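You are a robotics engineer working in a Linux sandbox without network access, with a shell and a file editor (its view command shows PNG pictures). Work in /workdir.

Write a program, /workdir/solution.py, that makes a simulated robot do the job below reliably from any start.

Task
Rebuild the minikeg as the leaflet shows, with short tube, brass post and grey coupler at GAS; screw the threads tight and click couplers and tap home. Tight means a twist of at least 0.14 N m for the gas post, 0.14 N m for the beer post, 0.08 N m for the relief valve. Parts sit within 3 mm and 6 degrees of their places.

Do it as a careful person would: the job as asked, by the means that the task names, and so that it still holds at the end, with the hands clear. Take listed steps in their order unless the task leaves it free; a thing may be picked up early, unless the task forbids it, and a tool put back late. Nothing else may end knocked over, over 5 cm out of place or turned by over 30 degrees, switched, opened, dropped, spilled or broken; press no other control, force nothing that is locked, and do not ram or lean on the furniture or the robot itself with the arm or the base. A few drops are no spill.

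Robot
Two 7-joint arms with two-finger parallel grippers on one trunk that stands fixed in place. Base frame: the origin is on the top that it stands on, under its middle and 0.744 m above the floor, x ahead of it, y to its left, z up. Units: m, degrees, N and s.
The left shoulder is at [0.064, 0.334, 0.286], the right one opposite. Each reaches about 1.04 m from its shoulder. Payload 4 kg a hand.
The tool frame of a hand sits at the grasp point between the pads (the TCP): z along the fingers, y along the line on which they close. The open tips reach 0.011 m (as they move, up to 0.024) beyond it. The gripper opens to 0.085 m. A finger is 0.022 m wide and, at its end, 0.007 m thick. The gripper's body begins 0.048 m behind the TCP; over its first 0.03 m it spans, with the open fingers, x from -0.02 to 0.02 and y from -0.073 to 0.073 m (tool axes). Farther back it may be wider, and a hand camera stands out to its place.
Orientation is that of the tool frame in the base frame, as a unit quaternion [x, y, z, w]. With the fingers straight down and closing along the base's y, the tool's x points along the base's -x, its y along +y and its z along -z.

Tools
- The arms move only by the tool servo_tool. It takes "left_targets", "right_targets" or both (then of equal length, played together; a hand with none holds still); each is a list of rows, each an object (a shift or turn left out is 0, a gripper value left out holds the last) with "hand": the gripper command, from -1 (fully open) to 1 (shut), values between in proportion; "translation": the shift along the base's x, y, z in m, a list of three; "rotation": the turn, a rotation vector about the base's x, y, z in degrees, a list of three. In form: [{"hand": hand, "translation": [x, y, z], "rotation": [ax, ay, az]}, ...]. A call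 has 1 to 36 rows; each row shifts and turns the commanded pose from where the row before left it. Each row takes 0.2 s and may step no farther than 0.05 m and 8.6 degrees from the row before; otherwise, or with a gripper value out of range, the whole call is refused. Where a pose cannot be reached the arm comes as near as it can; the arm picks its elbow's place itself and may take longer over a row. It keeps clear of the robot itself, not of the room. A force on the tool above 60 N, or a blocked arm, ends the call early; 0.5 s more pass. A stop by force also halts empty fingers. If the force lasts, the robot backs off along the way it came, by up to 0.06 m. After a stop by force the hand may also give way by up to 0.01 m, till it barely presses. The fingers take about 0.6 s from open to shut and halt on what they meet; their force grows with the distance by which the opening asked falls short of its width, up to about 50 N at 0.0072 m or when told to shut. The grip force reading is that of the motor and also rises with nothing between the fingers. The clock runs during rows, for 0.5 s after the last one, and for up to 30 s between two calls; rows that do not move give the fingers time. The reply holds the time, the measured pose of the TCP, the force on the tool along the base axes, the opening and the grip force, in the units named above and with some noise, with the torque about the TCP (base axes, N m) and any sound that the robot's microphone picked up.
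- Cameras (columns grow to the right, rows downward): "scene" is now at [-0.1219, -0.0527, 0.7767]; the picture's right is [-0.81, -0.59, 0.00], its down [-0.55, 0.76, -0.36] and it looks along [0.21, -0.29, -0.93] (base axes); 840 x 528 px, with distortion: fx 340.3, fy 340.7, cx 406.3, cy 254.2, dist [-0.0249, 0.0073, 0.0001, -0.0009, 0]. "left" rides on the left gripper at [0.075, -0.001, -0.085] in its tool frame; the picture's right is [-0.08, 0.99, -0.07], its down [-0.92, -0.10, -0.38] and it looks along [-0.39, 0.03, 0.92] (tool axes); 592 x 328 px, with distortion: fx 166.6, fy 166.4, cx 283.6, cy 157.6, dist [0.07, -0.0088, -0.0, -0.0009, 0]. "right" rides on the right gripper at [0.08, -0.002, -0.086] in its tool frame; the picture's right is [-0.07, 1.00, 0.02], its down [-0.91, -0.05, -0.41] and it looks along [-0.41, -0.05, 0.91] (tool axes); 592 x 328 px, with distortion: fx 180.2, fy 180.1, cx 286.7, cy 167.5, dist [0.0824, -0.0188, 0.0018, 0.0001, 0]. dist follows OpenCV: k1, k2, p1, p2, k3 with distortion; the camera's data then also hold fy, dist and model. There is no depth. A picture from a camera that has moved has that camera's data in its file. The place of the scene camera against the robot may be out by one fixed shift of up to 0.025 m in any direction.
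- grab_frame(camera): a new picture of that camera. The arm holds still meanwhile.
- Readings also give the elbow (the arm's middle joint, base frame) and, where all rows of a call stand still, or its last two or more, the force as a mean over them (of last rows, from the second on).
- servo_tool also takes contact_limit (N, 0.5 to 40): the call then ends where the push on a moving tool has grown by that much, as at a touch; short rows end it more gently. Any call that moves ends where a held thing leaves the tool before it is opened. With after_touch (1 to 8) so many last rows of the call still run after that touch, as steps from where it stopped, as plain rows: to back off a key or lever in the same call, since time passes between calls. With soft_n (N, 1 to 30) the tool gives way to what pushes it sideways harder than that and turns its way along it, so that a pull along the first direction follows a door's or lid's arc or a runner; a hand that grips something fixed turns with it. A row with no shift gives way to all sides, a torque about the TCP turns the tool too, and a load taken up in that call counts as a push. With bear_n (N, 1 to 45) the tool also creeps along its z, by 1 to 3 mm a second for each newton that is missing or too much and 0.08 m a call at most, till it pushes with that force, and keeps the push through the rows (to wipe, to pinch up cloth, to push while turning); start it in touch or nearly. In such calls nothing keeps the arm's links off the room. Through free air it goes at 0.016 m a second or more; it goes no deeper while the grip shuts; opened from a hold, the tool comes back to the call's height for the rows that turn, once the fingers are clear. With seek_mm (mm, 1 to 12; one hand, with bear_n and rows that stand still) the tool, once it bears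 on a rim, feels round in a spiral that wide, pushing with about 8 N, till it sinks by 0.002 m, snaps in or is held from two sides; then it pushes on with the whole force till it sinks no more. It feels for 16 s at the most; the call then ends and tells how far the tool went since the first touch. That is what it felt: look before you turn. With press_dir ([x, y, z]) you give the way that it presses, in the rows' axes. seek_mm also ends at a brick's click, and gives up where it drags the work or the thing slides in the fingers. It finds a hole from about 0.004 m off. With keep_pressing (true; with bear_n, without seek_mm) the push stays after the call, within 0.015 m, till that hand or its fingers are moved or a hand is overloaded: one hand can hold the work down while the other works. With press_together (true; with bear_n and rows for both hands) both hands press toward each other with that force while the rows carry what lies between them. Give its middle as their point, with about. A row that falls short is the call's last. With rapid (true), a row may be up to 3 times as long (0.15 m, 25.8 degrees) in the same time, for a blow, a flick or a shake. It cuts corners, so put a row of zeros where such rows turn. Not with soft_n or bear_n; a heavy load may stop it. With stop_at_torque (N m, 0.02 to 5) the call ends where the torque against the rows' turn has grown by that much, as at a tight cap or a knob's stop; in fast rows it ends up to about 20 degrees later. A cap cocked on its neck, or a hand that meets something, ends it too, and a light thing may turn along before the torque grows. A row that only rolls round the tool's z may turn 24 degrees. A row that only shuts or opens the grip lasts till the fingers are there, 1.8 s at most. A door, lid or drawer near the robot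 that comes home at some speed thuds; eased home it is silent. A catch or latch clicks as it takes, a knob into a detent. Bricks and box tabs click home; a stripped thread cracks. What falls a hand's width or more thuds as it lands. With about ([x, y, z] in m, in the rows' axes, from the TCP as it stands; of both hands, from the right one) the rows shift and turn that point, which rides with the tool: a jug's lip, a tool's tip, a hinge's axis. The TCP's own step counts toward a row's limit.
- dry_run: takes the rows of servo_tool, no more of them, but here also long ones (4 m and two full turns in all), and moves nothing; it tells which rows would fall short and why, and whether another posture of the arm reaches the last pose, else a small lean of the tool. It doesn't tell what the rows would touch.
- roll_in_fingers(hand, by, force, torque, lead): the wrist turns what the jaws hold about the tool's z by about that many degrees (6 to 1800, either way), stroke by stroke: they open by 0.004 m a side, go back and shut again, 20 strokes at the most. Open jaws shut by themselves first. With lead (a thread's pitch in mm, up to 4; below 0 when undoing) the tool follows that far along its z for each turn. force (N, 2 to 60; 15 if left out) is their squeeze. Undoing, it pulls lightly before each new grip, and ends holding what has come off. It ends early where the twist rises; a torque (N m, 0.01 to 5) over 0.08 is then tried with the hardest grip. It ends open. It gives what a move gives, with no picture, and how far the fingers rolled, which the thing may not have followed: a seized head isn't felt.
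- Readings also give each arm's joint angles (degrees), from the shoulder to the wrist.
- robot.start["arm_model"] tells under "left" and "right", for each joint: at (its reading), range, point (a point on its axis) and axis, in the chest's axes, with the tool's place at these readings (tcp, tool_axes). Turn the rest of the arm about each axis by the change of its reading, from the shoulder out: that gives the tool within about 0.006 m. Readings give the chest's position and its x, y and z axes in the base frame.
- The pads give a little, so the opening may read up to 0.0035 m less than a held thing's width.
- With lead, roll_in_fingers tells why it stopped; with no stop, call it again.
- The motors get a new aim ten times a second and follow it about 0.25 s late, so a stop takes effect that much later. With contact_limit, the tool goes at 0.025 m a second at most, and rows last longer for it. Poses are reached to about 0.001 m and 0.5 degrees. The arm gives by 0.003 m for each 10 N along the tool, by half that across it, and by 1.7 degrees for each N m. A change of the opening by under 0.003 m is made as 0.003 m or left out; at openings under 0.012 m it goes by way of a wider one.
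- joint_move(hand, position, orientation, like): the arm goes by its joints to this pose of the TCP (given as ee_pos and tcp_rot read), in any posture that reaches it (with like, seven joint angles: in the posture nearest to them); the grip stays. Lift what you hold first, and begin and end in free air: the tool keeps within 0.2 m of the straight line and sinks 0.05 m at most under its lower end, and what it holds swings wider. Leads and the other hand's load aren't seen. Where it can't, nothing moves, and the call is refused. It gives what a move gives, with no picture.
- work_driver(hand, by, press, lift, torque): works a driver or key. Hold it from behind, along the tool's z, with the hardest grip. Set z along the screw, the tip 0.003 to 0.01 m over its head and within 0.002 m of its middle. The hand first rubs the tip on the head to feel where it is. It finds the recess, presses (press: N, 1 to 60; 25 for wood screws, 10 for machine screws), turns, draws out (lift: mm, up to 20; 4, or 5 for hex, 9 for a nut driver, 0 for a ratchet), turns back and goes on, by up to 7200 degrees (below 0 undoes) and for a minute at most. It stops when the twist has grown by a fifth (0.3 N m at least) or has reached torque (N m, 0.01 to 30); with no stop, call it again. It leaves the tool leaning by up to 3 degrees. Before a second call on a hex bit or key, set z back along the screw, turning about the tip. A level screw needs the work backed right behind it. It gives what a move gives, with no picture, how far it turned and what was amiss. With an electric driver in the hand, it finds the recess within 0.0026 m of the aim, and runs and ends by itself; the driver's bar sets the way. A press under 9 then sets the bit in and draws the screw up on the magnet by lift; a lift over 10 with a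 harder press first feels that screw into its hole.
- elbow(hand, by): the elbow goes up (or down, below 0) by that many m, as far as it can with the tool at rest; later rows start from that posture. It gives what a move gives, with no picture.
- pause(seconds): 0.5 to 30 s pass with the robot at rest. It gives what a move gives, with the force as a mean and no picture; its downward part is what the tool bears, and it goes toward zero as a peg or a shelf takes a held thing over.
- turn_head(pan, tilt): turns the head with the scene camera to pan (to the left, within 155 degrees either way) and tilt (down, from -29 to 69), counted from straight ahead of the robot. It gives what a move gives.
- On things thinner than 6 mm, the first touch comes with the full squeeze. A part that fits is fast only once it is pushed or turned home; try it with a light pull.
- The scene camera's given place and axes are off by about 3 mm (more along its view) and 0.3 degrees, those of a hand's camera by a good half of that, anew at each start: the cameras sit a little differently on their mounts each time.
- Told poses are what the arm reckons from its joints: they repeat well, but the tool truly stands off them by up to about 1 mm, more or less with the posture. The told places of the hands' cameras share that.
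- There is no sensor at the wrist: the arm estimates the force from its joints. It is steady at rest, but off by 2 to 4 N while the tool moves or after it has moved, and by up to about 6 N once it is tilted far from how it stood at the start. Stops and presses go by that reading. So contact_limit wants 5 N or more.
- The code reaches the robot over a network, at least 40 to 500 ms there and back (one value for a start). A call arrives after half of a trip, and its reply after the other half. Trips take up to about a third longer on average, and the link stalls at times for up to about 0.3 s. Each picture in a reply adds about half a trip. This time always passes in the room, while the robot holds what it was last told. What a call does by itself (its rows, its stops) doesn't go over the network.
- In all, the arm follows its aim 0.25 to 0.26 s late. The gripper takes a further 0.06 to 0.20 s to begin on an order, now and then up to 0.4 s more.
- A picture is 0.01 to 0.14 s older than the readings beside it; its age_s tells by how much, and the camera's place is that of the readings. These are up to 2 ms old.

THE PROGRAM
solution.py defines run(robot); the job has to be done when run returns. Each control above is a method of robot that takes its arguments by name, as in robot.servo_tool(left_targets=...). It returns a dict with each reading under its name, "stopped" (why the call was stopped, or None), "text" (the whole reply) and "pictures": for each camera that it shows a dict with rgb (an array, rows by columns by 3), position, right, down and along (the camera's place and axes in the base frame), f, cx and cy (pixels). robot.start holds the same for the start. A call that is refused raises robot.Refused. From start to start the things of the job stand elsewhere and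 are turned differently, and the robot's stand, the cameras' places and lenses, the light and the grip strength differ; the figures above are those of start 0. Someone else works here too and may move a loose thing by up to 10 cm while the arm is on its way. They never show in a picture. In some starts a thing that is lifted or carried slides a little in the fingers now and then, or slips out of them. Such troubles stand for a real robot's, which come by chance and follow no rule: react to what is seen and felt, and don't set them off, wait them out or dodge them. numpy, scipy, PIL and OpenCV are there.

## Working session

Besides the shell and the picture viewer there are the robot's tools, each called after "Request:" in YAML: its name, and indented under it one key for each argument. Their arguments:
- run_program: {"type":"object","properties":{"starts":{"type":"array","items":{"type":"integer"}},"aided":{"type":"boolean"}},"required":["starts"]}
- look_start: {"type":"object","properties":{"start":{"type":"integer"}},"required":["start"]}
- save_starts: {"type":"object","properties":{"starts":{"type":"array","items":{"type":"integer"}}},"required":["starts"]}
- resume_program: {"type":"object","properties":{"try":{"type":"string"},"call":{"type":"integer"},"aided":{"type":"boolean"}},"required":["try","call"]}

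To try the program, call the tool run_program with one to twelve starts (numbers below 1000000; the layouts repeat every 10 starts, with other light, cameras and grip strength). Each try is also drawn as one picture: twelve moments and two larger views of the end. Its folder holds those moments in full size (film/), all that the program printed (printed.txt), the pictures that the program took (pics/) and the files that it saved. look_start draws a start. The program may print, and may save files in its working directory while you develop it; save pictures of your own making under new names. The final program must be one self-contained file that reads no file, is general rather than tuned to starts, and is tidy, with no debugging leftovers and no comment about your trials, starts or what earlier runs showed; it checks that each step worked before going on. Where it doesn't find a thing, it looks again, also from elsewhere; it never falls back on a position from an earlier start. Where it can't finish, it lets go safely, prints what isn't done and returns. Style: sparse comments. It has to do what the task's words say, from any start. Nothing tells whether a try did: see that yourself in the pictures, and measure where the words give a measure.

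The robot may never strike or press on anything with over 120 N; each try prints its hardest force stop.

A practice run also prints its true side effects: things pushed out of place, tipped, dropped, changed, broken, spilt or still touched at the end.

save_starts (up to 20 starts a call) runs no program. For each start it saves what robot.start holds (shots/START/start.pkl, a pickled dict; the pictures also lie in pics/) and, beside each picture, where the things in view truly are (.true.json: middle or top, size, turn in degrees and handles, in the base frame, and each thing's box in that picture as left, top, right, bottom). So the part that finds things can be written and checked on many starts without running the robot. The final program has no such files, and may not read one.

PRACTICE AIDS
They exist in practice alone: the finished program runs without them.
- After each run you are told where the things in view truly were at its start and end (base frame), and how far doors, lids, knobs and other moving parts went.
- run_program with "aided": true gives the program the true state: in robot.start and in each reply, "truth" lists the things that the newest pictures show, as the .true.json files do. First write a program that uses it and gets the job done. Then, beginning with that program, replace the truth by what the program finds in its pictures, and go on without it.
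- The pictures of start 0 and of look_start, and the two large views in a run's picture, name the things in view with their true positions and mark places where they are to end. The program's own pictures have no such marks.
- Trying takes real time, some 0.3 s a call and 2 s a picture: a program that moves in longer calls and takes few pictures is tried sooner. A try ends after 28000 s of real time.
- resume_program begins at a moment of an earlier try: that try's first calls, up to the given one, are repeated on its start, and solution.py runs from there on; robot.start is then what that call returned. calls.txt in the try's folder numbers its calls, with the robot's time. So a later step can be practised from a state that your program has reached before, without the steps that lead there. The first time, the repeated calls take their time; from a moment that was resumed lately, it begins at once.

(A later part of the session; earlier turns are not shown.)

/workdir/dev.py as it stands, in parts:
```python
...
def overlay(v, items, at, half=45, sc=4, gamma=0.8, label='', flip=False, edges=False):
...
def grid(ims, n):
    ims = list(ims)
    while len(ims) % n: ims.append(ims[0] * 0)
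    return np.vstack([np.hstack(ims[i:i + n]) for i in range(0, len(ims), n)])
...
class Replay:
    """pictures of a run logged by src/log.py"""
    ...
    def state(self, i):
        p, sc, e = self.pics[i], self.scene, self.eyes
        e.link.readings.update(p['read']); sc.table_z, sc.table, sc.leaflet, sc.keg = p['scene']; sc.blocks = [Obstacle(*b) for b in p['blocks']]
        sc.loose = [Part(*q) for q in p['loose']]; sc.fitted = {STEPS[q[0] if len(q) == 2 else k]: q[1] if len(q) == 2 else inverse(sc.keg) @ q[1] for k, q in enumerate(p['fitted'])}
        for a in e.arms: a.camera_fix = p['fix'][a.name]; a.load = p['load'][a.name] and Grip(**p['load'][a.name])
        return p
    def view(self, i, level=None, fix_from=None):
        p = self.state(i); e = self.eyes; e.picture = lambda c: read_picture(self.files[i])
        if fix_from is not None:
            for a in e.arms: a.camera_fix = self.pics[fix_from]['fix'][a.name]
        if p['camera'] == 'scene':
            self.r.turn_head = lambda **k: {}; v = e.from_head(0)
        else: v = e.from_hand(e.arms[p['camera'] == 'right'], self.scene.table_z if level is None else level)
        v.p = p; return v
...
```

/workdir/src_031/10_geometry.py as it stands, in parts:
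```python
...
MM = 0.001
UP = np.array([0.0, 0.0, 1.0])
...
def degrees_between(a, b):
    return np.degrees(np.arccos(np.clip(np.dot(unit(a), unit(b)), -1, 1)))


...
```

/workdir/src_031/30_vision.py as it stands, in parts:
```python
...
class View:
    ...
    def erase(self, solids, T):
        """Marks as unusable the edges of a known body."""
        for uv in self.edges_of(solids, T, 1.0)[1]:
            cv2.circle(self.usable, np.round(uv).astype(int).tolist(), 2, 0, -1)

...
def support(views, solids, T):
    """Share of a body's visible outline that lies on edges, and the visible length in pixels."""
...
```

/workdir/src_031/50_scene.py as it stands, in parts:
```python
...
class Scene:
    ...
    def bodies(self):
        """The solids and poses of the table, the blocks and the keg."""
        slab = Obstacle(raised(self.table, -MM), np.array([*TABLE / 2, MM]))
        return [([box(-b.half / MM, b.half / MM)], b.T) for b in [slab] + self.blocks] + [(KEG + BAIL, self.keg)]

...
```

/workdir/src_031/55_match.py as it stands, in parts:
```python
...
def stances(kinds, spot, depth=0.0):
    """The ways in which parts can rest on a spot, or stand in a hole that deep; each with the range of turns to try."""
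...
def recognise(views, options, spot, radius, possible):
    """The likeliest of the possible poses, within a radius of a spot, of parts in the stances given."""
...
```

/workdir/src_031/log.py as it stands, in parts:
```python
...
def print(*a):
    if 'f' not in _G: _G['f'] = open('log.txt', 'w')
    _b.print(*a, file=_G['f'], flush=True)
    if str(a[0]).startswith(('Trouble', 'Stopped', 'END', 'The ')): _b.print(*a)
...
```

```bash
cd /workdir; head -90 data/031_start104/log.txt | cut -c1-200; cat dev.py
```

```text
calibrate t=21 n=11 pic=3 
    touch -> 149.4 seen 149.6
  calibrate -> [ 275.8 -273.3   -4. ] -146.2  [ 2.  -0.9 -1. ] [ 0.  -0.   0.1] [ 1.8  1.6 -1.7] [-0.  -0.  -0.1]
busy_sites t=263 n=107 pic=26 [ 275.8 -273.3   -4. ] 0.51 ['relief valve', 'short tube', 'long tube', 'poppet', 'poppet', 'gas post', 'beer post', 'gas coupler', 'beer coupler', 'tap']
  busy_sites -> [1.15, 1.15, 1.15, 1.15, 1.15, 1.15, 1.15, 1.15, 1.15, 1.15, 0.95, 0.78, 0.73]
  examine t=263 n=107 pic=26 [223.1 -79.9  35.6] 0.036 promise 2.00
    examine -> long tube [223.1 -80.   63. ] tilt 0 share 0.66 ev 121 
  examine t=288 n=114 pic=28 [213.9 -18.6  35.6] 0.036 promise 2.00
    examine -> poppet [213.9 -18.9  48.6] tilt 0 share 0.66 ev 58 
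  examine t=296 n=118 pic=30 [204.7  42.7  35.6] 0.036 promise 2.00
    examine -> tap [204.8  42.2  57.3] tilt 0 share 0.58 ev 149 
  examine t=302 n=122 pic=32 [193.1 106.4  -4. ] 0.000 promise 1.15
    examine -> beer coupler [181.2 114.5  11.3] tilt 94 share 0.64 ev 216 
  examine t=310 n=126 pic=34 [316.1 -61.6  -4. ] 0.000 promise 1.15
    examine -> gas post [333.7 -48.8   8.9] tilt 90 share 0.66 ev 237 
  examine t=329 n=132 pic=36 [ 304.1 -445.6   -4. ] 0.000 promise 1.15
    examine -> gas coupler [ 297.  -460.5   11.7] tilt 93 share 0.63 ev 255 
  examine t=353 n=141 pic=38 [ 391.1 -445.6   -4. ] 0.000 promise 1.15
    examine -> beer post [ 402.8 -465.3    9.2] tilt 90 share 0.51 ev 164 
  examine t=364 n=145 pic=40 [ 439.1 -544.6   -4. ] 0.000 promise 1.15
    examine -> relief valve [ 440.8 -543.1    5.5] tilt 90 share 0.65 ev 141 
  examine t=375 n=149 pic=42 [ 409.1 -655.6   -4. ] 0.000 promise 1.15
    examine -> poppet [ 407.5 -654.7   16.5] tilt 0 share 0.63 ev 79 
  examine t=386 n=153 pic=44 [  52.1 -454.6   -4. ] 0.000 promise 0.95
  examine t=402 n=158 pic=46 [253.1  46.4  -4. ] 0.000 promise 0.78
    examine -> None
  examine t=418 n=165 pic=49 [ 175.1 -100.6   -4. ] 0.000 promise 0.73
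    examine -> None
  examine t=479 n=186 pic=53 [ 160.  -575.3   15.3] 0.016 promise 0.20
    examine -> None
  examine t=504 n=195 pic=55 [ 211.8 -609.4   15.3] 0.016 promise 0.20
    examine -> None
  examine t=510 n=199 pic=57 [ 263.6 -643.5   15.3] 0.016 promise 0.20
    examine -> None
  busy_sites t=811 n=319 pic=83 [  90.1 -311.6   -4.3] 0.8 ['short tube']
    busy_sites -> [1.02, 0.95, 0.93]
  examine t=811 n=319 pic=83 [-268.9  -64.6   -4. ] 0.000 promise 1.02
  examine t=871 n=337 pic=85 [-262.9 -136.6   -4. ] 0.000 promise 0.95
  examine t=961 n=369 pic=88 [-301.9  298.4   -4. ] 0.000 promise 0.93
  examine t=1035 n=397 pic=90 [213.9 -18.7  36.2] 0.000 promise 0.80
    examine -> None
  examine t=1054 n=405 pic=92 [ 258.1 -246.6  145.8] 0.000 promise 0.80
    examine -> None
  examine t=1073 n=414 pic=96 [ 275.8 -273.3  138. ] 0.000 promise 0.80
    examine -> None
  examine t=1091 n=422 pic=100 [ 160.4 -575.1   15.7] 0.016 promise 0.80
    examine -> None
  examine t=1110 n=427 pic=102 [ 212.2 -609.2   15.7] 0.016 promise 0.80
    examine -> None
  examine t=1116 n=431 pic=104 [ 212.2 -609.2   15.7] 0.000 promise 0.80
    examine -> None
  examine t=1122 n=435 pic=106 [ 264.  -643.3   15.7] 0.016 promise 0.80
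    examine -> None
advance t=1130 n=439 pic=108 relief valve lid
    busy_sites t=1381 n=543 pic=130 [  90.1 -311.6   -4.3] 0.8 ['short tube']
      busy_sites -> [0.97, 0.89, 0.73]
    examine t=1381 n=543 pic=130 [  28.1 -430.6   -4. ] 0.000 promise 0.97
    examine t=1457 n=567 pic=133 [319.1 388.4  -4. ] 0.000 promise 0.89
      examine -> None
    examine t=1476 n=574 pic=135 [213.8 -18.9  36. ] 0.000 promise 0.80
      examine -> None
    examine t=1487 n=579 pic=137 [ 258.1 -246.6  145.8] 0.000 promise 0.80
      examine -> short tube [ 256.4 -247.4  168.1] tilt 180 share 0.38 ev 48 
  pick t=1506 n=588 pic=141 relief valve right slant 100 open 34 q [-36.  43.   0. 105. -15.  37. 126.]
    confirm t=1525 n=593 pic=141 
      confirm -> moved [ 0.5 -1.2 -0. ] 
      sag -> -0.7
  set_down t=1535 n=599 pic=143 
advance t=1550 n=608 pic=143 relief valve lid
    examine t=1550 n=608 pic=143 [ 331.8 -572.    -4. ] 0.000 promise 2.00
      examine -> relief valve [ 330.  -571.1    6.1] tilt 90 share 0.58 ev 88 
  pick t=1558 n=612 pic=145 relief valve right slant 100 open 34 q [-49.  38.   0. 118. -16.  31. 140.]
    confirm t=1571 n=615 pic=145 
      confirm -> moved [ 0.1 -0.1 -0. ] 
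      sag -> -0.2
  set_down t=1581 n=621 pic=147 
advance t=1595 n=630 pic=147 relief valve lid
    examine t=1595 n=630 pic=147 [ 305.7 -548.9   -4. ] 0.000 promise 2.00
      examine -> relief valve [ 306.9 -549.7    6.1] tilt 90 share 0.53 ev 73 
  pick t=1604 n=634 pic=149 relief valve right slant 100 open 34 q [-50.  37.   0. 124. -18.  27. -38.]
    confirm t=1616 n=636 pic=149 
      confirm -> moved [-0.4 -0.2 -0. ] 
      sag -> 0.3
  set_down t=1626 n=642 pic=151 
advance t=1639 n=651 pic=151 relief valve lid
    examine t=1639 n=651 pic=151 [ 304.7 -548.8   -4. ] 0.000 promise 2.00
      examine -> relief valve [ 311.9 -549.6    5.9] tilt 90 share 0.64 ev 124 
  pick t=1644 n=655 pic=153 relief valve right slant 100 open 34 q [-49.  37.   0. 123. -19.  27. -40.]
    confirm t=1651 n=657 pic=153 
      confirm -> moved [-0.3 -0.2 -0. ] 
import glob, pickle, sys, os
for _f in sorted(glob.glob('/workdir/src/[1-8][0-9]_*.py')):
    exec(compile(open(_f).read(), _f, 'exec'))
def tool_of(r, h):
    T = pose(r[h + '_ee_pos']); T[:3, :3] = Rotation.from_quat(r[h + '_tcp_rot']).as_matrix(); return T
def load0(f, h):
    d = pickle.load(open(f, 'rb')); v = View(d, tool_of(d['read'], h) if h != 'scene' else None); v.d = d; return v
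def overlay(v, items, at, half=45, sc=4, gamma=0.8, label='', flip=False, edges=False):
    u = v.project(np.array(at)); s = -sc if flip else sc
    M = np.array([[s, 0, sc * half - s * u[0]], [0, s, sc * half - s * u[1]]], float)
    src = v.rgb[:, :, ::-1]
    if edges:
        e = v.tensor[..., 0] + v.tensor[..., 2]; src = np.repeat((255 * e / (e + 12))[..., None], 3, 2)
    im = cv2.warpAffine(np.ascontiguousarray(src), M, (int(2 * half * sc),) * 2, flags=cv2.INTER_CUBIC)
    im = (255 * np.clip(im / 255., 0, 1) ** gamma).astype(np.uint8)
    for solids, T in items:
        _, uv, n, w, outer = v.edges_of(solids, T)
        ok = sample(v.usable, uv) > 0.9
        for p, o, k in zip(uv @ M[:, :2].T + M[:, 2], outer, ok):
            x, y = np.round(p).astype(int)
            if 0 <= x < im.shape[1] - 1 and 0 <= y < im.shape[0] - 1: im[y:y + 1, x:x + 1] = ((0, 255, 0) if o else (255, 255, 0)) if k else (0, 0, 255)
    cv2.putText(im, label, (3, 14), 0, 0.45, (0, 255, 255), 1)
    return im
def grid(ims, n):
    ims = list(ims)
    while len(ims) % n: ims.append(ims[0] * 0)
    return np.vstack([np.hstack(ims[i:i + n]) for i in range(0, len(ims), n)])
import json
from PIL import Image
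def sets(tag): return sorted(glob.glob(f'/workdir/data/{tag}_start*'), key=lambda s: int(s.split('start')[-1]))
CAMFIX = pickle.load(open('/workdir/camfix.pkl', 'rb'))
def picture_files(run):
    return [f for f in sorted(glob.glob(run + '/pics/*.png'), key=lambda f: int(os.path.basename(f).split('_')[0])) if not os.path.basename(f).startswith('000_')]
def read_picture(f):
    d = json.load(open(f[:-4] + '.json')); d['rgb'] = np.array(Image.open(f).convert('RGB')); return d
def load_set(run, want=lambda p: True, fixed=True):
    rec = pickle.load(open(run + '/rec.pkl', 'rb')); out = []
    files = picture_files(run); assert len(files) == len(rec['pics']), (len(files), len(rec['pics']))
    for f, p in zip(files, rec['pics']):
        if not want(p): continue
        h = p['camera']; d = read_picture(f)
        v = View(d, tool_of(p['read'], h) if h != 'scene' else None); v.cam, v.tag, v.read, v.truth, v.file, v.d = h, p['tag'], p['read'], p['truth'], f, d
        v.opening = p['read'].get(h + '_gripper_width'); out.append(v)
        if h != 'scene' and fixed:
            v.T = v.tool @ CAMFIX[run[-2:], h] @ inverse(v.tool) @ v.T
            v.mask(finger_boxes(v.tool, v.opening), 0)
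    return out, list(rec['truth'].values())
KIND = {'short dip tube': 'short tube', 'long dip tube': 'long tube', 'keg tap': 'tap'}
np.set_printoptions(precision=2, suppress=True, linewidth=170)
def closeups(run):
    V, truth = load_set(run, lambda p: '[' in p['tag'])
    z = [t for t in truth if t['name'] == 'party minikeg'][0]['foot_top_z'][0]
    for t in truth:
        W = [v for v in V if v.tag == t['name'] + str(t['centre'])]
        if W: yield KIND.get(t['name'], t['name']), t, W, z

class FakeRobot:
    Refused = RuntimeError
def fake(run):
    rec = pickle.load(open(run + '/rec.pkl', 'rb')); r = FakeRobot(); r.start = rec['start']; link = Link(r)
    return link, [Arm(link, 'left'), Arm(link, 'right')]
def layout_truth(run):
    n = int(run.split('start')[-1]) % 10
    return list(pickle.load(open(glob.glob(f'/workdir/runs/00[67]_start2{n}')[0] + '/rec.pkl', 'rb'))['truth'].values())
class Sim(FakeRobot):
    """kinematic stand-in with dummy pictures"""
    def joint_move(self, hand, position, orientation, like):
        self.t += np.abs(np.array(like) - self.link.readings[hand + '_joint angles']).max() / 17 + 1
        return {'stopped': None, hand + '_ee_pos': position, hand + '_tcp_rot': orientation, hand + '_joint angles': like}
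    def grab_frame(self, camera):
        p = dict(self.start['pictures'][camera]); self.t += 0.5; self.n += 1
        if camera != 'scene':
            M = tool_of(self.link.readings, camera) @ inverse(tool_of(self.start, camera))
            p['position'] = apply(M, p['position'])
            for k in ('right', 'down', 'along'): p[k] = M[:3, :3] @ p[k]
        return {'pictures': {camera: p}, 'stopped': None}
def sim(run):
    rec = pickle.load(open(run + '/rec.pkl', 'rb')); r = Sim(); r.start = rec['start']; link = r.link = Link(r); r.t = r.n = 0
    arms = [Arm(link, 'left'), Arm(link, 'right')]; scene = Scene(); planner = Planner(arms, scene); eyes = Eyes(link, arms, planner)
    if 'scene' in rec: scene.table_z, scene.table, scene.leaflet, scene.keg = rec['scene']
    return r, eyes, rec

def load_new(run, want=lambda p: True):
    """views of an e5 data set, masked as the program would; and the scene"""
    r, eyes, rec = sim(run); files = picture_files(run); assert len(files) == len(rec['pics']); out = []
    for a in eyes.arms: a.camera_fix = rec['fix'][a.name]
    for f, p in zip(files, rec['pics']):
        if p['camera'] == 'scene' or not want(p): continue
        eyes.link.readings.update(p['read']); eyes.picture = lambda c: read_picture(f)
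        v = eyes.from_hand(eyes.arms[p['camera'] == 'right'], eyes.scene.table_z); v.tag, v.truth, v.file = p['tag'], p['truth'], f; out.append(v)
    return out, eyes.scene
def load_closeups(run):
    V, scene = load_new(run, lambda p: '[' in p['tag']); scene.blocks = [Obstacle(*b) for b in pickle.load(open(run + '/blocks.pkl', 'rb'))]
    for t in layout_truth(run):
        W = [v for v in V if v.tag == t['name'] + str(t['centre'])]
        if W and 'block' not in t['name']: yield KIND.get(t['name'], t['name']), t, W, scene
def staged(run):
    r, eyes, rec = sim(run); scene = eyes.scene; scene.blocks = [Obstacle(*b) for b in pickle.load(open(run + '/blocks.pkl', 'rb'))]
    F = pickle.load(open('/workdir/fits0.pkl', 'rb')) + pickle.load(open('/workdir/fits1.pkl', 'rb'))
    for f in F:
        if f[0] == run:
            if f[1] == f[2]: scene.loose.append(Part(f[1], f[3], f[4]))
            else:
                t = [t for t in layout_truth(run) if t['name'] == f[1]][0]; scene.loose.append(Part(f[1], pose([*t['centre'][:2], scene.table_z]) @ resting(f[1], 90, 0)))
    for a in eyes.arms: eyes.park(a)
    return r, eyes

class Replay:
    """pictures of a run logged by src/log.py"""
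    def __init__(self, run):
        self.run = run; self.r, self.eyes, self.rec = sim(run); self.scene = self.eyes.scene; self.files = picture_files(run); self.pics = self.rec['pics'][:len(self.files)]
    def state(self, i):
        p, sc, e = self.pics[i], self.scene, self.eyes
        e.link.readings.update(p['read']); sc.table_z, sc.table, sc.leaflet, sc.keg = p['scene']; sc.blocks = [Obstacle(*b) for b in p['blocks']]
        sc.loose = [Part(*q) for q in p['loose']]; sc.fitted = {STEPS[q[0] if len(q) == 2 else k]: q[1] if len(q) == 2 else inverse(sc.keg) @ q[1] for k, q in enumerate(p['fitted'])}
        for a in e.arms: a.camera_fix = p['fix'][a.name]; a.load = p['load'][a.name] and Grip(**p['load'][a.name])
        return p
    def view(self, i, level=None, fix_from=None):
        p = self.state(i); e = self.eyes; e.picture = lambda c: read_picture(self.files[i])
        if fix_from is not None:
            for a in e.arms: a.camera_fix = self.pics[fix_from]['fix'][a.name]
        if p['camera'] == 'scene':
            self.r.turn_head = lambda **k: {}; v = e.from_head(0)
        else: v = e.from_hand(e.arms[p['camera'] == 'right'], self.scene.table_z if level is None else level)
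        v.p = p; return v
    def find(self, tag): return [i for i, p in enumerate(self.pics) if p['tag'].endswith(tag)]
```

```bash
cd /workdir; cat src/55_match.py src/56_room.py
```

```text
# ---------------------------------------------------------------- telling parts from pictures

# For each paint, a mix of the logarithms of red, green and blue, and how much it at least exceeds that of the surroundings.
PAINTS = {'red': ([1, -1, 0], 0.4), 'blue': ([-1, 0, 1], 0.4), 'brass': ([0, 1, -1], 0.22), 'steel': ([0, -1, 1], -0.22),
          'black': ([-1 / 3] * 3, 0.3), 'grey': ([1 / 3] * 3, -0.3)}
SURE, FOUND, GONE = 0.5, 0.34, 0.22
PERCH = 0.05


def tint(views, part, paint):
    """Logarithm of the colour of the part's solids of that paint, against that of the surroundings."""
    points = part.middle + disc(0.06, 0.01)
    around = np.vstack([sample(view.rgb, view.project(points[view.shows(points)])) for view in views] + [[110, 110, 110]])
    return np.log((colour(views, part.solids, part.T, paint) + 5) / (np.median(around, axis=0) + 5))


def paint_margin(views, part, paint):
    """By how much the part's solids of that paint look the part; below zero if they do not."""
    mix, least = PAINTS[paint]
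    return tint(views, part, paint) @ mix - least


def polish(views, part, shift, rise):
    """The part with its pose fitted to the edges, and with the evidence for it."""
    about = pose(part.middle) @ spin('z', heading(part.T[:3, 2]))
    start = inverse(about) @ part.T
    lean = 2 if part.sprawls and len(views) > 1 else 1e-3

    def place(x):
        return about @ pose(x[:3]) @ spin('z', x[3]) @ spin('y', x[4]) @ start
    T = place(refine([(view, part.solids, place) for view in views], [shift, shift, rise + lean * MM, 6, lean], (3, 2, 1.5, 1.2)))
    share, length = support(views, part.solids, T)
    paints = {solid.paint for solid in part.solids} & set(PAINTS)
    off_colour = sum(np.clip(0.075 - paint_margin(views, replace(part, T=T), paint) / 2, 0, 0.15) for paint in paints)
    yellow = tint(views, replace(part, T=T), part.solids[0].paint) @ PAINTS['brass'][0]
    return replace(part, T=T, share=share - off_colour / 2, evidence=length * (share - off_colour - 0.25), yellow=yellow)


def stances(kinds, spot, depth=0.0):
    """The ways in which parts can rest on a spot, or stand in a hole that deep; each with the range of turns to try."""
    if depth:
        sinks = {kind: min(SINKS[kind], depth) for kind in kinds if kind in SINKS}
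        return [(Part(kind, pose(spot - sink * UP), sink), 360 * (kind == 'tap')) for kind, sink in sinks.items()]
    return [(Part(kind, pose(spot + [end, 0, 0]) @ resting(kind, tilt, roll)), period)
            for kind in kinds for tilt, roll, period in RESTS[kind] for end in ((-0.055, 0, 0.055) if kind == 'long tube' and tilt else (0,))]


def leanings(spot, props):
    """The ways in which the long tube can lean from a spot on to one of the props."""
    found = []
    for tilt in np.r_[40:85:5, 95:145:5]:
        T = pose([0.055 * np.sin(np.radians(tilt)) * np.sign(90 - tilt), 0, 0]) @ resting('long tube', tilt, 0)
        parts = [Part('long tube', pose(spot) @ spin('z', yaw) @ T) for yaw in range(0, 360, 12)]
        spines = np.array([part.spine for part in parts])
        propped = np.abs(np.min([prop.distance(spines) for prop in props], (0, 2)) - 6 * MM) < 0.01
        found += [(part, 12) for part, near in zip(parts, propped | np.roll(propped, -1)) if near]
    return found


def turned_tries(views, part, pivot, yaws, shifts):
    """The part at each of these turns with its best shift, the highest vote first."""
    tries = [best_shift(views, part.solids, pose(pivot) @ spin('z', yaw) @ pose(-pivot) @ part.T, shifts) for yaw in yaws]
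    return [(vote, replace(part, T=T)) for vote, T in sorted(tries, key=lambda t: -t[0])]


def recognise(views, options, spot, radius, possible):
    """The likeliest of the possible poses, within a radius of a spot, of parts in the stances given."""
    pixel = 1 / max(view.scale(spot) for view in views)
    guesses = []
    for part, period in options:
        step = np.clip(np.degrees(8 * pixel / LENGTH[part.kind]), 4, 12)
        tries = turned_tries(views, part, spot, np.arange(0, max(period, 1), step), disc(radius, 1.8 * pixel))
        unlike = [t for t in tries if np.linalg.norm(turn_between(t[1].T, tries[0][1].T)) > 0.6]
        for _, rough in tries[:2] + unlike[:1]:
            yaws = step * np.linspace(-0.5, 0.5, 5 if period else 1)
            guesses += turned_tries(views, rough, rough.middle, yaws, disc(3 * pixel, 0.7 * pixel))[:1]
    guesses = sorted((guess for guess in guesses if possible(guess[1])), key=lambda guess: -guess[0])
    rise = 2 * MM if radius > PERCH else 0.5 * MM
    return sorted((polish(views, part, 2 * MM, rise) for _, part in guesses[:10]), key=lambda part: -part.evidence)


def by_its_ends(views, part):
    """The long tube, slid along its line and turned end for end till its flange and its foot meet edges."""
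    shifts = (disc(2 * MM, MM)[:, None] + np.outer(np.arange(-40, 40, 0.7) * MM, part.T[:3, 2])).reshape(-1, 3)
    both_ways = part.T, part.T @ pose(LENGTH[part.kind] * UP) @ spin('x', 180)
    return replace(part, T=max((best_shift(views, TUBE_ENDS, T, shifts) for T in both_ways), key=lambda found: found[0])[1])


def in_doubt(guesses):
    """Whether another kind of part, or one that points another way, explains the pictures almost as well."""
    best = guesses[0]
    return any(other.evidence > 0.8 * best.evidence and (other.kind != best.kind or degrees_between(other.T[:3, 2], best.T[:3, 2]) > 30)
               for other in guesses)


# ---------------------------------------------------------------- finding the big things

def level_grid(centre, half, step):
    """Level grid of points round a centre; its first index runs along x."""
    xs, ys = (np.arange(-h, h, step) for h in half)
    return np.stack(np.meshgrid(xs, ys, [0.0], indexing='ij'), -1)[:, :, 0] + centre


def shifted(image, cells):
    """The image as it reads so many cells farther along both axes."""
    return cv2.warpAffine(image, np.float32([[1, 0, -cells[1]], [0, 1, -cells[0]]]), image.shape[::-1], flags=cv2.INTER_NEAREST)


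def peaks(score, apart, count):
    """Indices of the highest local maxima."""
    tops = np.argwhere((score == cv2.dilate(score, np.ones((2 * apart + 1,) * 2))) & (score > 0))
    return [tuple(top) for top in tops[np.argsort(-score[tuple(tops.T)])[:count]]]


def best_poses(grid, yaws, score_at, apart, count):
    """The poses on a grid with the highest scores, where score_at(yaw) scores the whole grid."""
    best, best_yaw = np.full(grid.shape[:2], -np.inf, np.float32), np.zeros(grid.shape[:2])
    for yaw in yaws:
        score = score_at(yaw)
        best_yaw[score > best] = yaw
        best = np.maximum(best, score)
    return [(best[i], pose(grid[i]) @ spin('z', best_yaw[i])) for i in peaks(best, apart, count)]


def line_maps(views, grid, within=np.inf):
    """For each of BINS directions, the evidence that a level edge runs that way through each point of the grid."""
    total, count = np.zeros((BINS,) + grid.shape[:2], np.float32), np.zeros(grid.shape[:2], np.float32)
    for view in views:
        seen = view.shows(grid, within)
        uv = view.project(grid[seen])
        along_x, along_y = (view.project(grid[seen] + 1e-4 * axis) - uv for axis in np.eye(3)[:2])
        for plane, angle in zip(total, np.arange(BINS) * np.pi / BINS):
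            plane[seen] += view.votes(uv, (np.cos(angle) * along_x + np.sin(angle) * along_y)[:, ::-1] * [1, -1])
        count += seen
    return total / (count + 0.5)


def line_score(maps, step, lines, yaw):
    """Evidence, in metres of edge, for level lines given by their ends, turned by yaw and put at each grid point."""
    total = np.zeros(maps.shape[1:], np.float32)
    for ends in lines:
        a, b = np.array(ends) @ spin('z', yaw)[:2, :2].T
        length = np.linalg.norm(b - a)
        shares = (np.arange(int(20 * np.sqrt(length))) + 0.5) / int(20 * np.sqrt(length))
        plane = maps[int(round(heading(b - a) * BINS / 180)) % BINS]
        for share in shares:
            total += shifted(plane, (a + share * (b - a)) / step) * np.float32(length / len(shares))
    return total


def rectangle(size):
    corners = np.array([[1, 1], [-1, 1], [-1, -1], [1, -1]]) * size[:2] / 2
    return list(zip(corners, np.roll(corners, 1, 0)))


def fit_level(views, solids, T, spread, reaches=(4, 3, 2, 1.5, 1.2)):
    """Pose of an upright body fitted to the edges; spread is that of its x, y, z and turn."""
    def place(x):
        return pose(x[:3]) @ T @ spin('z', x[3])
    return place(refine([(view, solids, place) for view in views], spread, reaches))


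def likeliest(views, options, *fitting):
    """Options (solids, pose), fitted and sorted by their evidence; each comes with its share of outline on edges."""
    rated = []
    for solids, T in options:
        T = fit_level(views, solids, T, *fitting)
        share, length = support(views, solids, T)
        rated.append((np.sqrt(length) * (share - 0.2), share, solids, T))
    return [option[1:] for option in sorted(rated, key=lambda option: -option[0])]


def find_keg(view, solids, near, half, height_spread):
    """The keg within half (x, y) of a place: the share of its outline that lies on edges, and its pose."""
    step = 0.003
    grid = level_grid(near + KEG_TOP * UP, half, step)
    maps = line_maps([view], grid)
    angles = np.arange(2 * BINS) * np.pi / BINS
    rims = [sum(shifted(maps[i % BINS], radius / step * np.array([np.sin(a), -np.cos(a)])) for i, a in enumerate(angles))
            for radius in np.arange(0.078, 0.0901, 0.002)]
    bodies = [(KEG_BODY, pose(grid[i] - KEG_TOP * UP)) for i in peaks(np.max(rims, axis=0), 2, 6)]
    options = []
    for _, _, T in likeliest([view], bodies, [0.01, 0.01, height_spread, 0.01], (6, 4, 3, 2, 1.5))[:3]:
        turned = [best_shift([view], solids[len(KEG_BODY):], T @ spin('z', yaw), disc(0.005, 0.0015)) for yaw in range(0, 360, 4)]
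        T = max(turned, key=lambda option: option[0])[1]
        options += [(solids, T), (solids, T @ spin('z', 180))]

    def gas_is_redder(T):
        red, blue = (np.log(colour([view], solids, T, paint) + 10) for paint in ('red', 'blue'))
        return np.tanh(10 * (red - blue) @ [1, 0, -1])
    found = [(share, T) for share, _, T in likeliest([view], options, [0.005, 0.005, height_spread, 2])]
    return max(found, key=lambda option: option[0] + 0.05 * gas_is_redder(option[1]), default=(0, None))


def find_table(views, scene, standing):
    """The table that has the keg about halfway along it and carries these spots too."""
    step = 0.004
    grid = level_grid([0.2, 0, scene.table_z], (0.9, 1.2), step)
    bounds = [(spot, TABLE / 2 + 0.02) for spot in standing] + [(scene.keg[:3, 3], [TABLE[0] / 2 - KEG_RADIUS, 0.15])]
    maps = np.array([cv2.dilate(plane, np.ones((3, 3))) for plane in line_maps(views, grid)])

    def score_at(yaw):
        carried = [np.abs((spot - grid)[..., :2] @ spin('z', yaw)[:2, :2]) < half for spot, half in bounds]
        return line_score(maps, step, rectangle(TABLE), yaw) * np.all(carried, axis=(0, 3))
    solids = [box([*-TABLE * 500, -0.1], [*TABLE * 500, 0])]
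    options = [(solids, T) for _, T in best_poses(grid, np.arange(-15, 15.1, 0.5), score_at, 4, 8)]
    return likeliest(views, options, [0.005, 0.005, 0.0001, 0.5])[0][2]


def find_leaflet(views, scene):
    step = 0.004
    grid = level_grid(scene.table[:3, 3], (0.5, 0.8), step)
    back, _, height = apply(spin('y', -30), [0, 0, 0.305])
    foot, top = line_maps(views, grid), line_maps(views, grid + height * UP)
    plate, on_table = np.array([0.193, 0.42]), scene.inside_table(grid) > 0.15

    def score_at(yaw):
        ridge = line_score(top, step, [[(back, -0.21), (back, 0.21)]], yaw)
        return (line_score(foot, step, np.array(rectangle(plate)) - [plate[0] / 2, 0], yaw) + cv2.dilate(ridge, np.ones((3, 3)))) * on_table
    yaws = [heading(scene.table[:3, 0]) + side + turn for side in (0, 180) for turn in np.arange(-10, 10.1, 1)]
    options = []
    for _, T in best_poses(grid, yaws, score_at, 2, 12):
        slid = [T @ pose([0, y, 0]) for y in np.arange(-0.06, 0.061, 0.004)]
        options.append((LEAFLET, max(slid, key=lambda T: best_shift(views, LEAFLET, T, disc(0.005, 0.004))[0])))
    return likeliest(views, options, [0.005, 0.005, 0.0001, 1])[0][::2]


def find_blocks(views, scene):
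    """The blocks in which parts may stand."""
    step = 0.0025
    grid = level_grid(scene.table[:3, 3], (0.45, 0.75), step)
    on_table = scene.inside_table(grid) > 0.03
    maps = {height: line_maps(views, grid + height * UP, 0.45) for height in set(BLOCKS[:, 2])}
    options = []
    for size in BLOCKS:
        solids = [box([*-size[:2] * 500, 0], [*size[:2] * 500, size[2] * 1000])]
        poses = best_poses(grid, range(0, 180, 2), lambda yaw: line_score(maps[size[2]], step, rectangle(size), yaw) * on_table, 4, 5)
        options += [(solids, T) for _, T in poses]
    blocks = []
    for share, solids, T in likeliest(views, options, [0.004, 0.004, 0.0005, 1.5]):
        half = np.ptp(solids[0].corners, axis=0) / 2
        spine = apply(T, np.linspace([-0.09, 0, 0.01], [0.09, 0, 0.01], 7))
        if share > 0.3 and all(block.distance(spine).min() > half[1] for block in blocks):
            blocks.append(Obstacle(raised(T, half[2]), half))
    return blocks[:2]


def busy_spots(views, scene, fixtures):
    """Places on the table, off the fixtures, where edges of all directions crowd in every view; the busiest first."""
    step = 0.003
    grid = level_grid([*scene.table[:2, 3], scene.table_z + 0.015], (0.8, 0.8), step)
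    total, count = np.zeros((2,) + grid.shape[:2], np.float32)
    clear = (scene.inside_table(grid) > 0.008) & np.all([o.distance(grid) > 0.008 for o in fixtures], 0)
    for view in views:
        seen = clear.copy()
        seen[clear] = view.shows(grid[clear], 0.42)
        if seen.any():
            strength = view.tensor[..., :1] + view.tensor[..., 2:]
            width = 0.008 * view.focal[0] / (view.eye[2] - scene.table_z)
            xx, xy, yy = sample(blur(view.tensor / (strength + 150), width), view.project(grid[seen])).T
            corners = (xx + yy) / 2 - 0.8 * np.hypot((xx - yy) / 2, xy) + 0.004
            total[seen] += np.log(np.maximum(corners / np.median(corners), 1))
            count += seen
    score = blur(total / (count + 1), 0.008 / step)
    return [(score[i], grid[i] - 0.015 * UP) for i in peaks(score, 5, 40) if score[i] > 0.3]
```

View /workdir/data/031_start104/film.png

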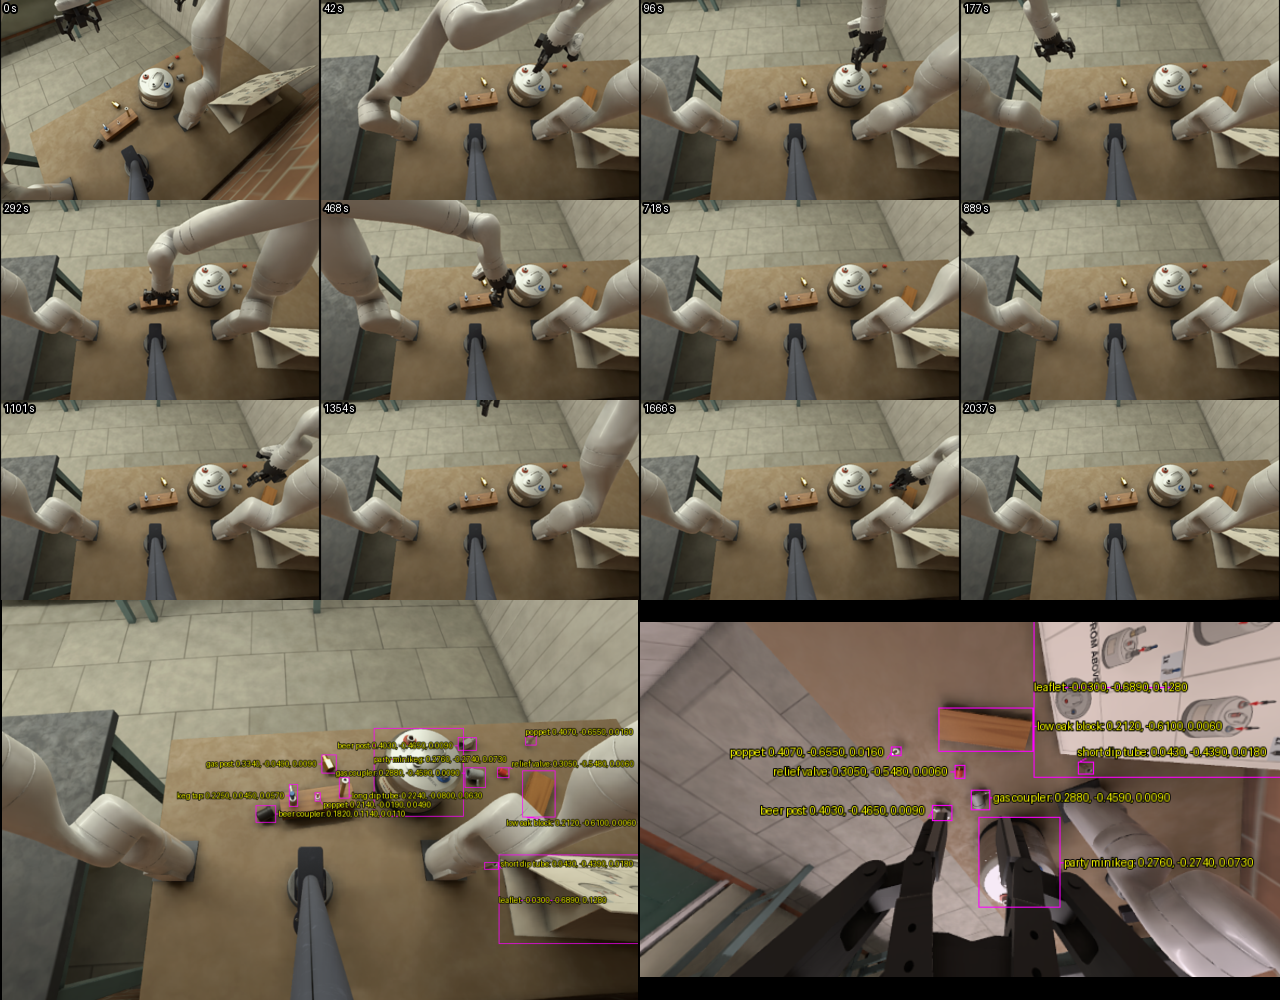

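```bash
cd /workdir; cat > t54.py <<'EOF'
from dev import *
R=Replay('data/031_start104'); ims=[]
for idx,spot in (([44,45],[52.1,-454.6,-4]),([130,131,132],[28.1,-430.6,-4])):
    spot=np.array(spot)*MM; V=[]
    for i in idx:
        v=R.view(i,spot[2]+.015); sc=R.scene
        for b in sc.bodies(): v.erase(*b)
        V.append(v); print(i,v.p['camera'],v.eye,np.linalg.norm(v.eye-spot))
    for n in range(2,len(V)+1):
        g=recognise(V[:n],stances(['short tube'],spot),spot,.028,lambda p:True)
        for p in g[:3]: print(n,p.middle*1000,degrees_between(p.T[:3,2],UP).round(),round(p.share,2),round(p.evidence),support(V[n-1:n],p.solids,p.T))
    for v in V: ims.append(overlay(v,[(g[0].solids,g[0].T)],[.043,-.439,.018],half=40))
V=[R.view(i,.16) for i in range(137,141)]
R.state(141); p=[p for p in R.scene.loose if p.kind=='short tube'][0]
for v in V: ims.append(overlay(v,[(p.solids,p.T)],p.middle,half=40))
cv2.imwrite('v/a.png',grid(ims,5))
EOF
python3 t54.py
```

```text
44 right [ 0.18 -0.53  0.18] 0.23905737577038602
45 right [ 0.3  -0.31  0.29] 0.40718003155723254
2 [  44.51 -439.44   17.82] 0.0 0.46 34 (np.float64(0.39398137567382424), np.float64(63.81729506769393))
2 [  40.71 -438.26   18.09] 180.0 0.35 16 (np.float64(0.36975559677165926), np.float64(62.9303657240079))
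2 [  53.5  -483.74    2.38] 85.0 0.59 8 (np.float64(0.4853430341131942), np.float64(17.916855903485555))
130 right [ 0.21 -0.54  0.22] 0.3074942545540672
131 right [-0.11 -0.19  0.29] 0.40754858654289516
132 left [ 0.27 -0.29  0.29] 0.4074614100657086
2 [  43.31 -438.64   17.8 ] 0.0 0.4 22 (np.float64(0.5652563808634872), np.float64(51.14162498454663))
2 [  41.46 -438.33   18.1 ] 180.0 0.37 18 (np.float64(0.46345222871596037), np.float64(56.82972740103571))
2 [  29.82 -428.94    2.34] 85.0 0.29 5 (np.float64(0.13609962917667343), np.float64(62.418233428588564))
3 [  42.95 -438.2    17.78] 0.0 0.44 38 (np.float64(0.5395286011376581), np.float64(58.652274412707584))
3 [  41.09 -438.37   18.19] 180.0 0.43 37 (np.float64(0.5845478382275141), np.float64(58.78987075647862))
3 [  28.8  -427.92    2.28] 85.0 0.24 -2 (np.float64(0.2345123613418434), np.float64(59.51128207867455))
```

View /workdir/v/a.png

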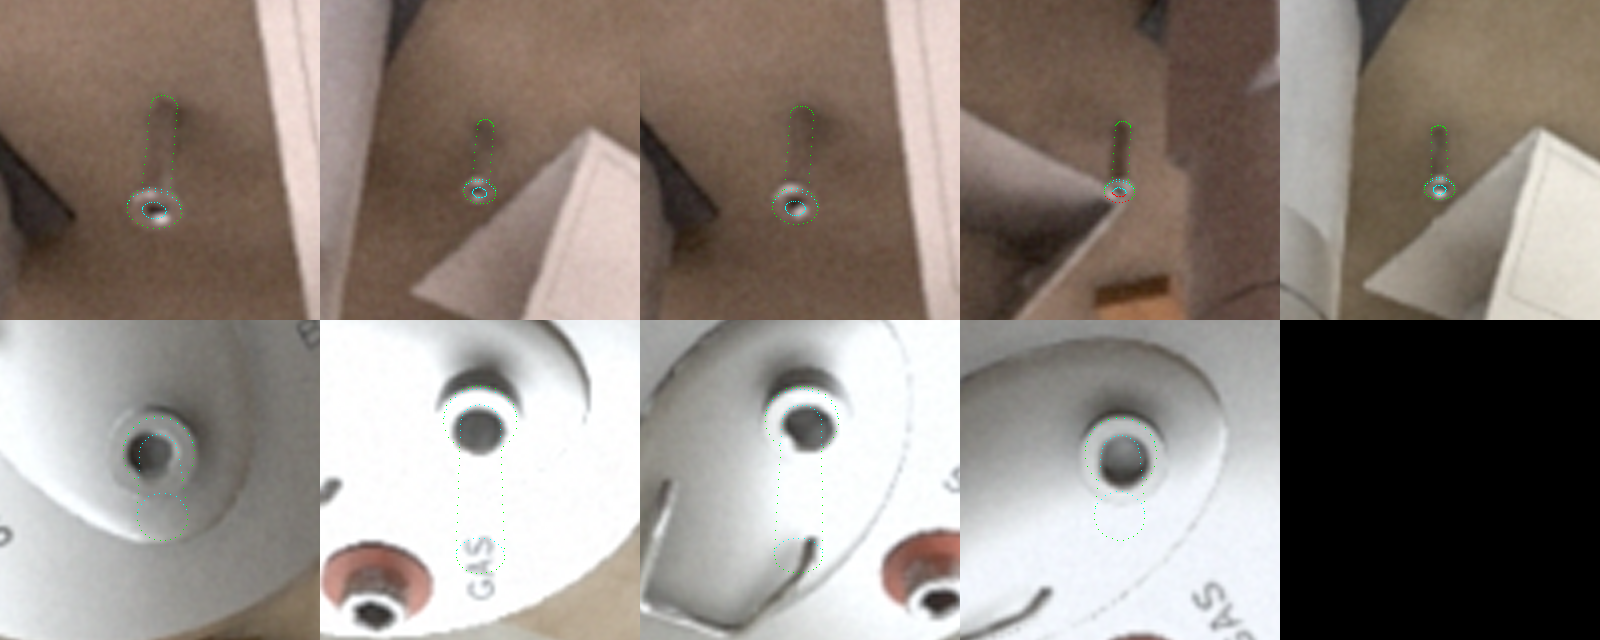

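```bash
cd /workdir; ls runs/031_start104 shots | head -60; ls shots/0 shots/0/pics 2>/dev/null
```

```text
runs/031_start104:
calls.txt
film
film.png
log.txt
pics
printed.txt
rec.pkl
solution.py

shots:
0
1
10
11
12
13
14
15
16
17
18
19
2
3
4
5
6
7
8
9
shots/0:
pics
start.pkl

shots/0/pics:
000_left.json
000_left.png
000_left.true.json
000_right.json
000_right.png
000_right.true.json
000_scene.json
000_scene.png
000_scene.true.json
```

Request:
save_starts:
  starts: [1004,1014,1024,1034,1044,1054,1064,1074,1084,1094,1003,1013,1023,1033,1043,1002,1012,1022,1032,1042]

```text
shots/1004: start.pkl, pics/000_scene.true.json, pics/000_right.true.json, pics/000_left.true.json
shots/1014: start.pkl, pics/000_scene.true.json, pics/000_right.true.json, pics/000_left.true.json
shots/1024: start.pkl, pics/000_scene.true.json, pics/000_right.true.json, pics/000_left.true.json
shots/1034: start.pkl, pics/000_scene.true.json, pics/000_right.true.json, pics/000_left.true.json
shots/1044: start.pkl, pics/000_scene.true.json, pics/000_right.true.json, pics/000_left.true.json
shots/1054: start.pkl, pics/000_scene.true.json, pics/000_right.true.json, pics/000_left.true.json
shots/1064: start.pkl, pics/000_scene.true.json, pics/000_right.true.json, pics/000_left.true.json
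shots/1074: start.pkl, pics/000_scene.true.json, pics/000_right.true.json, pics/000_left.true.json
shots/1084: start.pkl, pics/000_scene.true.json, pics/000_right.true.json, pics/000_left.true.json
shots/1094: start.pkl, pics/000_scene.true.json, pics/000_right.true.json, pics/000_left.true.json
shots/1003: start.pkl, pics/000_scene.true.json, pics/000_right.true.json, pics/000_left.true.json
shots/1013: start.pkl, pics/000_scene.true.json, pics/000_right.true.json, pics/000_left.true.json
shots/1023: start.pkl, pics/000_scene.true.json, pics/000_right.true.json, pics/000_left.true.json
shots/1033: start.pkl, pics/000_scene.true.json, pics/000_right.true.json, pics/000_left.true.json
shots/1043: start.pkl, pics/000_scene.true.json, pics/000_right.true.json, pics/000_left.true.json
shots/1002: start.pkl, pics/000_scene.true.json, pics/000_right.true.json, pics/000_left.true.json
shots/1012: start.pkl, pics/000_scene.true.json, pics/000_right.true.json, pics/000_left.true.json
shots/1022: start.pkl, pics/000_scene.true.json, pics/000_right.true.json, pics/000_left.true.json
shots/1032: start.pkl, pics/000_scene.true.json, pics/000_right.true.json, pics/000_left.true.json
shots/1042: start.pkl, pics/000_scene.true.json, pics/000_right.true.json, pics/000_left.true.json
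```

```bash
cd /workdir; head -c 600 shots/1004/pics/000_scene.true.json; echo; cat > t55.py <<'EOF'
import json,glob,sys,numpy as np
rows={}
for d in sorted(glob.glob('shots/*'),key=lambda d:(int(d[6:])%10,int(d[6:]))):
    n=int(d[6:])
    if n%10 not in map(int,sys.argv[1]): continue
    T={}
    for f in glob.glob(d+'/pics/*.true.json'):
        J=json.load(open(f)); J=J if isinstance(J,list) else J['things']
        for t in J: T[t['name'],tuple(t['centre'])]=t
    print(n,' '.join('%s(%d,%d)'%(''.join(w[0] for w in k[0].split())+k[0][-1],k[1][0]*100,k[1][1]*100) for k in sorted(T)))
EOF
python3 t55.py 234
```

```text
{"time_s": 0.0, "things": [{"name": "party minikeg", "centre": [0.276, -0.274, 0.073], "size": [0.192, 0.192, 0.155], "yaw": -146.0, "tilt": 0, "foot_top_z": [-0.004, 0.151], "box": [386, 159, 487, 273]}, {"name": "short dip tube", "centre": [0.043, -0.439, 0.018], "size": [0.016, 0.016, 0.044], "yaw": 72.0, "tilt": 0, "foot_top_z": [-0.004, 0.04], "box": [559, 276, 572, 290]}, {"name": "poppet", "centre": [0.407, -0.655, 0.016], "size": [0.012, 0.012, 0.041], "yaw": 46.0, "tilt": 0, "foot_top_z": [-0.004, 0.037]}, {"name": "long dip tube", "centre": [0.224, -0.08, 0.063], "size": [0.016, 0.01
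2 bcr(30,5) bpt(31,-2) gcr(35,-55) gpt(30,-47) hobk(16,-6) ktp(15,0) ldte(19,-11) lobk(14,-62) pmg(29,-29) pt(16,-6) pt(22,-73) sdte(27,-54)
12 bcr(30,5) bpt(31,-2) gcr(35,-55) gpt(30,-47) ktp(15,0) ldte(19,-11) lobk(14,-62) pmg(29,-29) pt(16,-6) pt(22,-73) sdte(27,-54)
1002 bcr(30,5) bpt(31,-2) gcr(35,-55) gpt(30,-47) hobk(16,-6) ktp(15,0) ldte(19,-11) lobk(14,-62) pmg(29,-29) pt(16,-6) pt(22,-73) sdte(27,-54)
1012 bcr(30,5) bpt(31,-2) gcr(35,-55) gpt(30,-47) ktp(15,0) ldte(19,-11) pmg(29,-29) pt(16,-6) pt(22,-73) rve(14,-46) sdte(27,-54)
1022 bcr(30,5) bpt(31,-2) gcr(35,-55) gpt(30,-47) ktp(15,0) ldte(19,-11) lobk(14,-62) pmg(29,-29) pt(16,-6) pt(22,-73) sdte(27,-54)
1032 bcr(30,5) bpt(31,-2) gcr(35,-55) gpt(30,-47) hobk(16,-6) ktp(15,0) ldte(19,-11) lobk(14,-62) pmg(29,-29) pt(16,-6) pt(22,-73) sdte(27,-54)
1042 bcr(30,5) bpt(31,-2) gcr(35,-55) gpt(30,-47) ktp(15,0) ldte(19,-11) lobk(14,-62) pmg(29,-29) pt(16,-6) pt(22,-73) sdte(27,-54)
3 bcr(13,-26) bpt(0,-15) gcr(1,21) gpt(3,9) hobk(25,-38) ktp(26,-44) lt(48,19) ldte(22,-32) pmg(22,-7) pt(16,22) pt(25,-38) rve(18,8) sdte(13,26)
13 bcr(13,-26) bpt(0,-15) gcr(1,21) gpt(3,9) hobk(25,-38) ktp(26,-44) lt(48,19) ldte(22,-32) pmg(22,-7) pt(16,22) pt(25,-38) rve(18,8) sdte(13,26)
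1003 bcr(13,-26) bpt(0,-15) gcr(1,21) gpt(3,9) hobk(25,-38) ktp(26,-44) lt(48,19) ldte(22,-32) pmg(22,-7) pt(16,22) pt(25,-38) rve(18,8) sdte(13,26)
1013 bcr(13,-26) bpt(0,-15) gcr(1,21) gpt(3,9) hobk(25,-38) ktp(26,-44) lt(48,19) ldte(22,-32) pmg(22,-7) pt(16,22) pt(25,-38) rve(18,8) sdte(13,26)
1023 bcr(13,-26) bpt(0,-15) gcr(1,21) gpt(3,9) hobk(25,-38) ktp(26,-44) lt(48,19) ldte(22,-32) pmg(22,-7) pt(16,22) pt(25,-38) rve(18,8) sdte(13,26)
1033 bcr(13,-26) bpt(0,-15) gcr(1,21) gpt(3,9) hobk(25,-38) ktp(26,-44) lt(48,19) ldte(22,-32) pmg(22,-7) pt(16,22) pt(25,-38) rve(18,8) sdte(13,26)
1043 bcr(13,-26) bpt(0,-15) gcr(1,21) gpt(3,9) hobk(25,-38) ktp(26,-44) lt(48,19) ldte(22,-32) pmg(22,-7) pt(16,22) pt(25,-38) rve(18,8) sdte(13,26)
4 bcr(18,11) bpt(40,-46) gcr(28,-45) gpt(33,-4) hobk(21,-1) ktp(22,4) ldte(22,-8) lobk(21,-61) pmg(27,-27) pt(21,-1) pt(40,-65) rve(44,-54)
14 bcr(18,11) bpt(40,-46) gcr(28,-45) gpt(33,-4) hobk(21,-1) ktp(22,4) ldte(22,-8) lobk(21,-61) pmg(27,-27) pt(21,-1) pt(40,-65) rve(44,-54) sdte(4,-43)
1004 bcr(18,11) bpt(40,-46) gcr(28,-45) gpt(33,-4) hobk(21,-1) ktp(22,4) ldte(22,-8) lobk(21,-61) pmg(27,-27) pt(21,-1) pt(40,-65) rve(44,-54) sdte(4,-43)
1014 bcr(18,11) bpt(40,-46) gcr(28,-45) gpt(33,-4) hobk(21,-1) ktp(22,4) ldte(22,-8) lobk(21,-61) pmg(27,-27) pt(21,-1) pt(40,-65) rve(44,-54)
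1024 bcr(18,11) bpt(40,-46) gcr(28,-45) gpt(33,-4) ktp(22,4) ldte(22,-8) lobk(21,-61) pmg(27,-27) pt(21,-1) pt(40,-65) rve(44,-54) sdte(4,-43)
1034 bcr(18,11) bpt(40,-46) gcr(28,-45) gpt(33,-4) hobk(21,-1) ktp(22,4) ldte(22,-8) lobk(21,-61) pmg(27,-27) pt(21,-1) pt(40,-65) rve(44,-54) sdte(4,-43)
1044 bcr(18,11) bpt(40,-46) gcr(28,-45) gpt(33,-4) ktp(22,4) ldte(22,-8) lobk(21,-61) pmg(27,-27) pt(21,-1) pt(40,-65) rve(44,-54) sdte(4,-43)
1054 bcr(18,11) bpt(40,-46) gcr(28,-45) gpt(33,-4) hobk(21,-1) ktp(22,4) ldte(22,-8) lobk(21,-61) pmg(27,-27) pt(21,-1) pt(40,-65) rve(44,-54) sdte(4,-43)
1064 bcr(18,11) bpt(40,-46) gcr(28,-45) gpt(33,-4) ktp(22,4) ldte(22,-8) lobk(21,-61) pmg(27,-27) pt(21,-1) pt(40,-65) rve(44,-54) sdte(4,-43)
1074 bcr(18,11) bpt(40,-46) gcr(28,-45) gpt(33,-4) ktp(22,4) ldte(22,-8) lobk(21,-61) pmg(27,-27) pt(21,-1) pt(40,-65) rve(44,-54) sdte(4,-43)
1084 bcr(18,11) bpt(40,-46) gcr(28,-45) gpt(33,-4) ktp(22,4) ldte(22,-8) lobk(21,-61) pmg(27,-27) pt(21,-1) pt(40,-65) rve(44,-54) sdte(4,-43)
1094 bcr(18,11) bpt(40,-46) gcr(28,-45) gpt(33,-4) hobk(21,-1) ktp(22,4) ldte(22,-8) lobk(21,-61) pmg(27,-27) pt(21,-1) pt(40,-65) rve(44,-54) sdte(4,-43)
```

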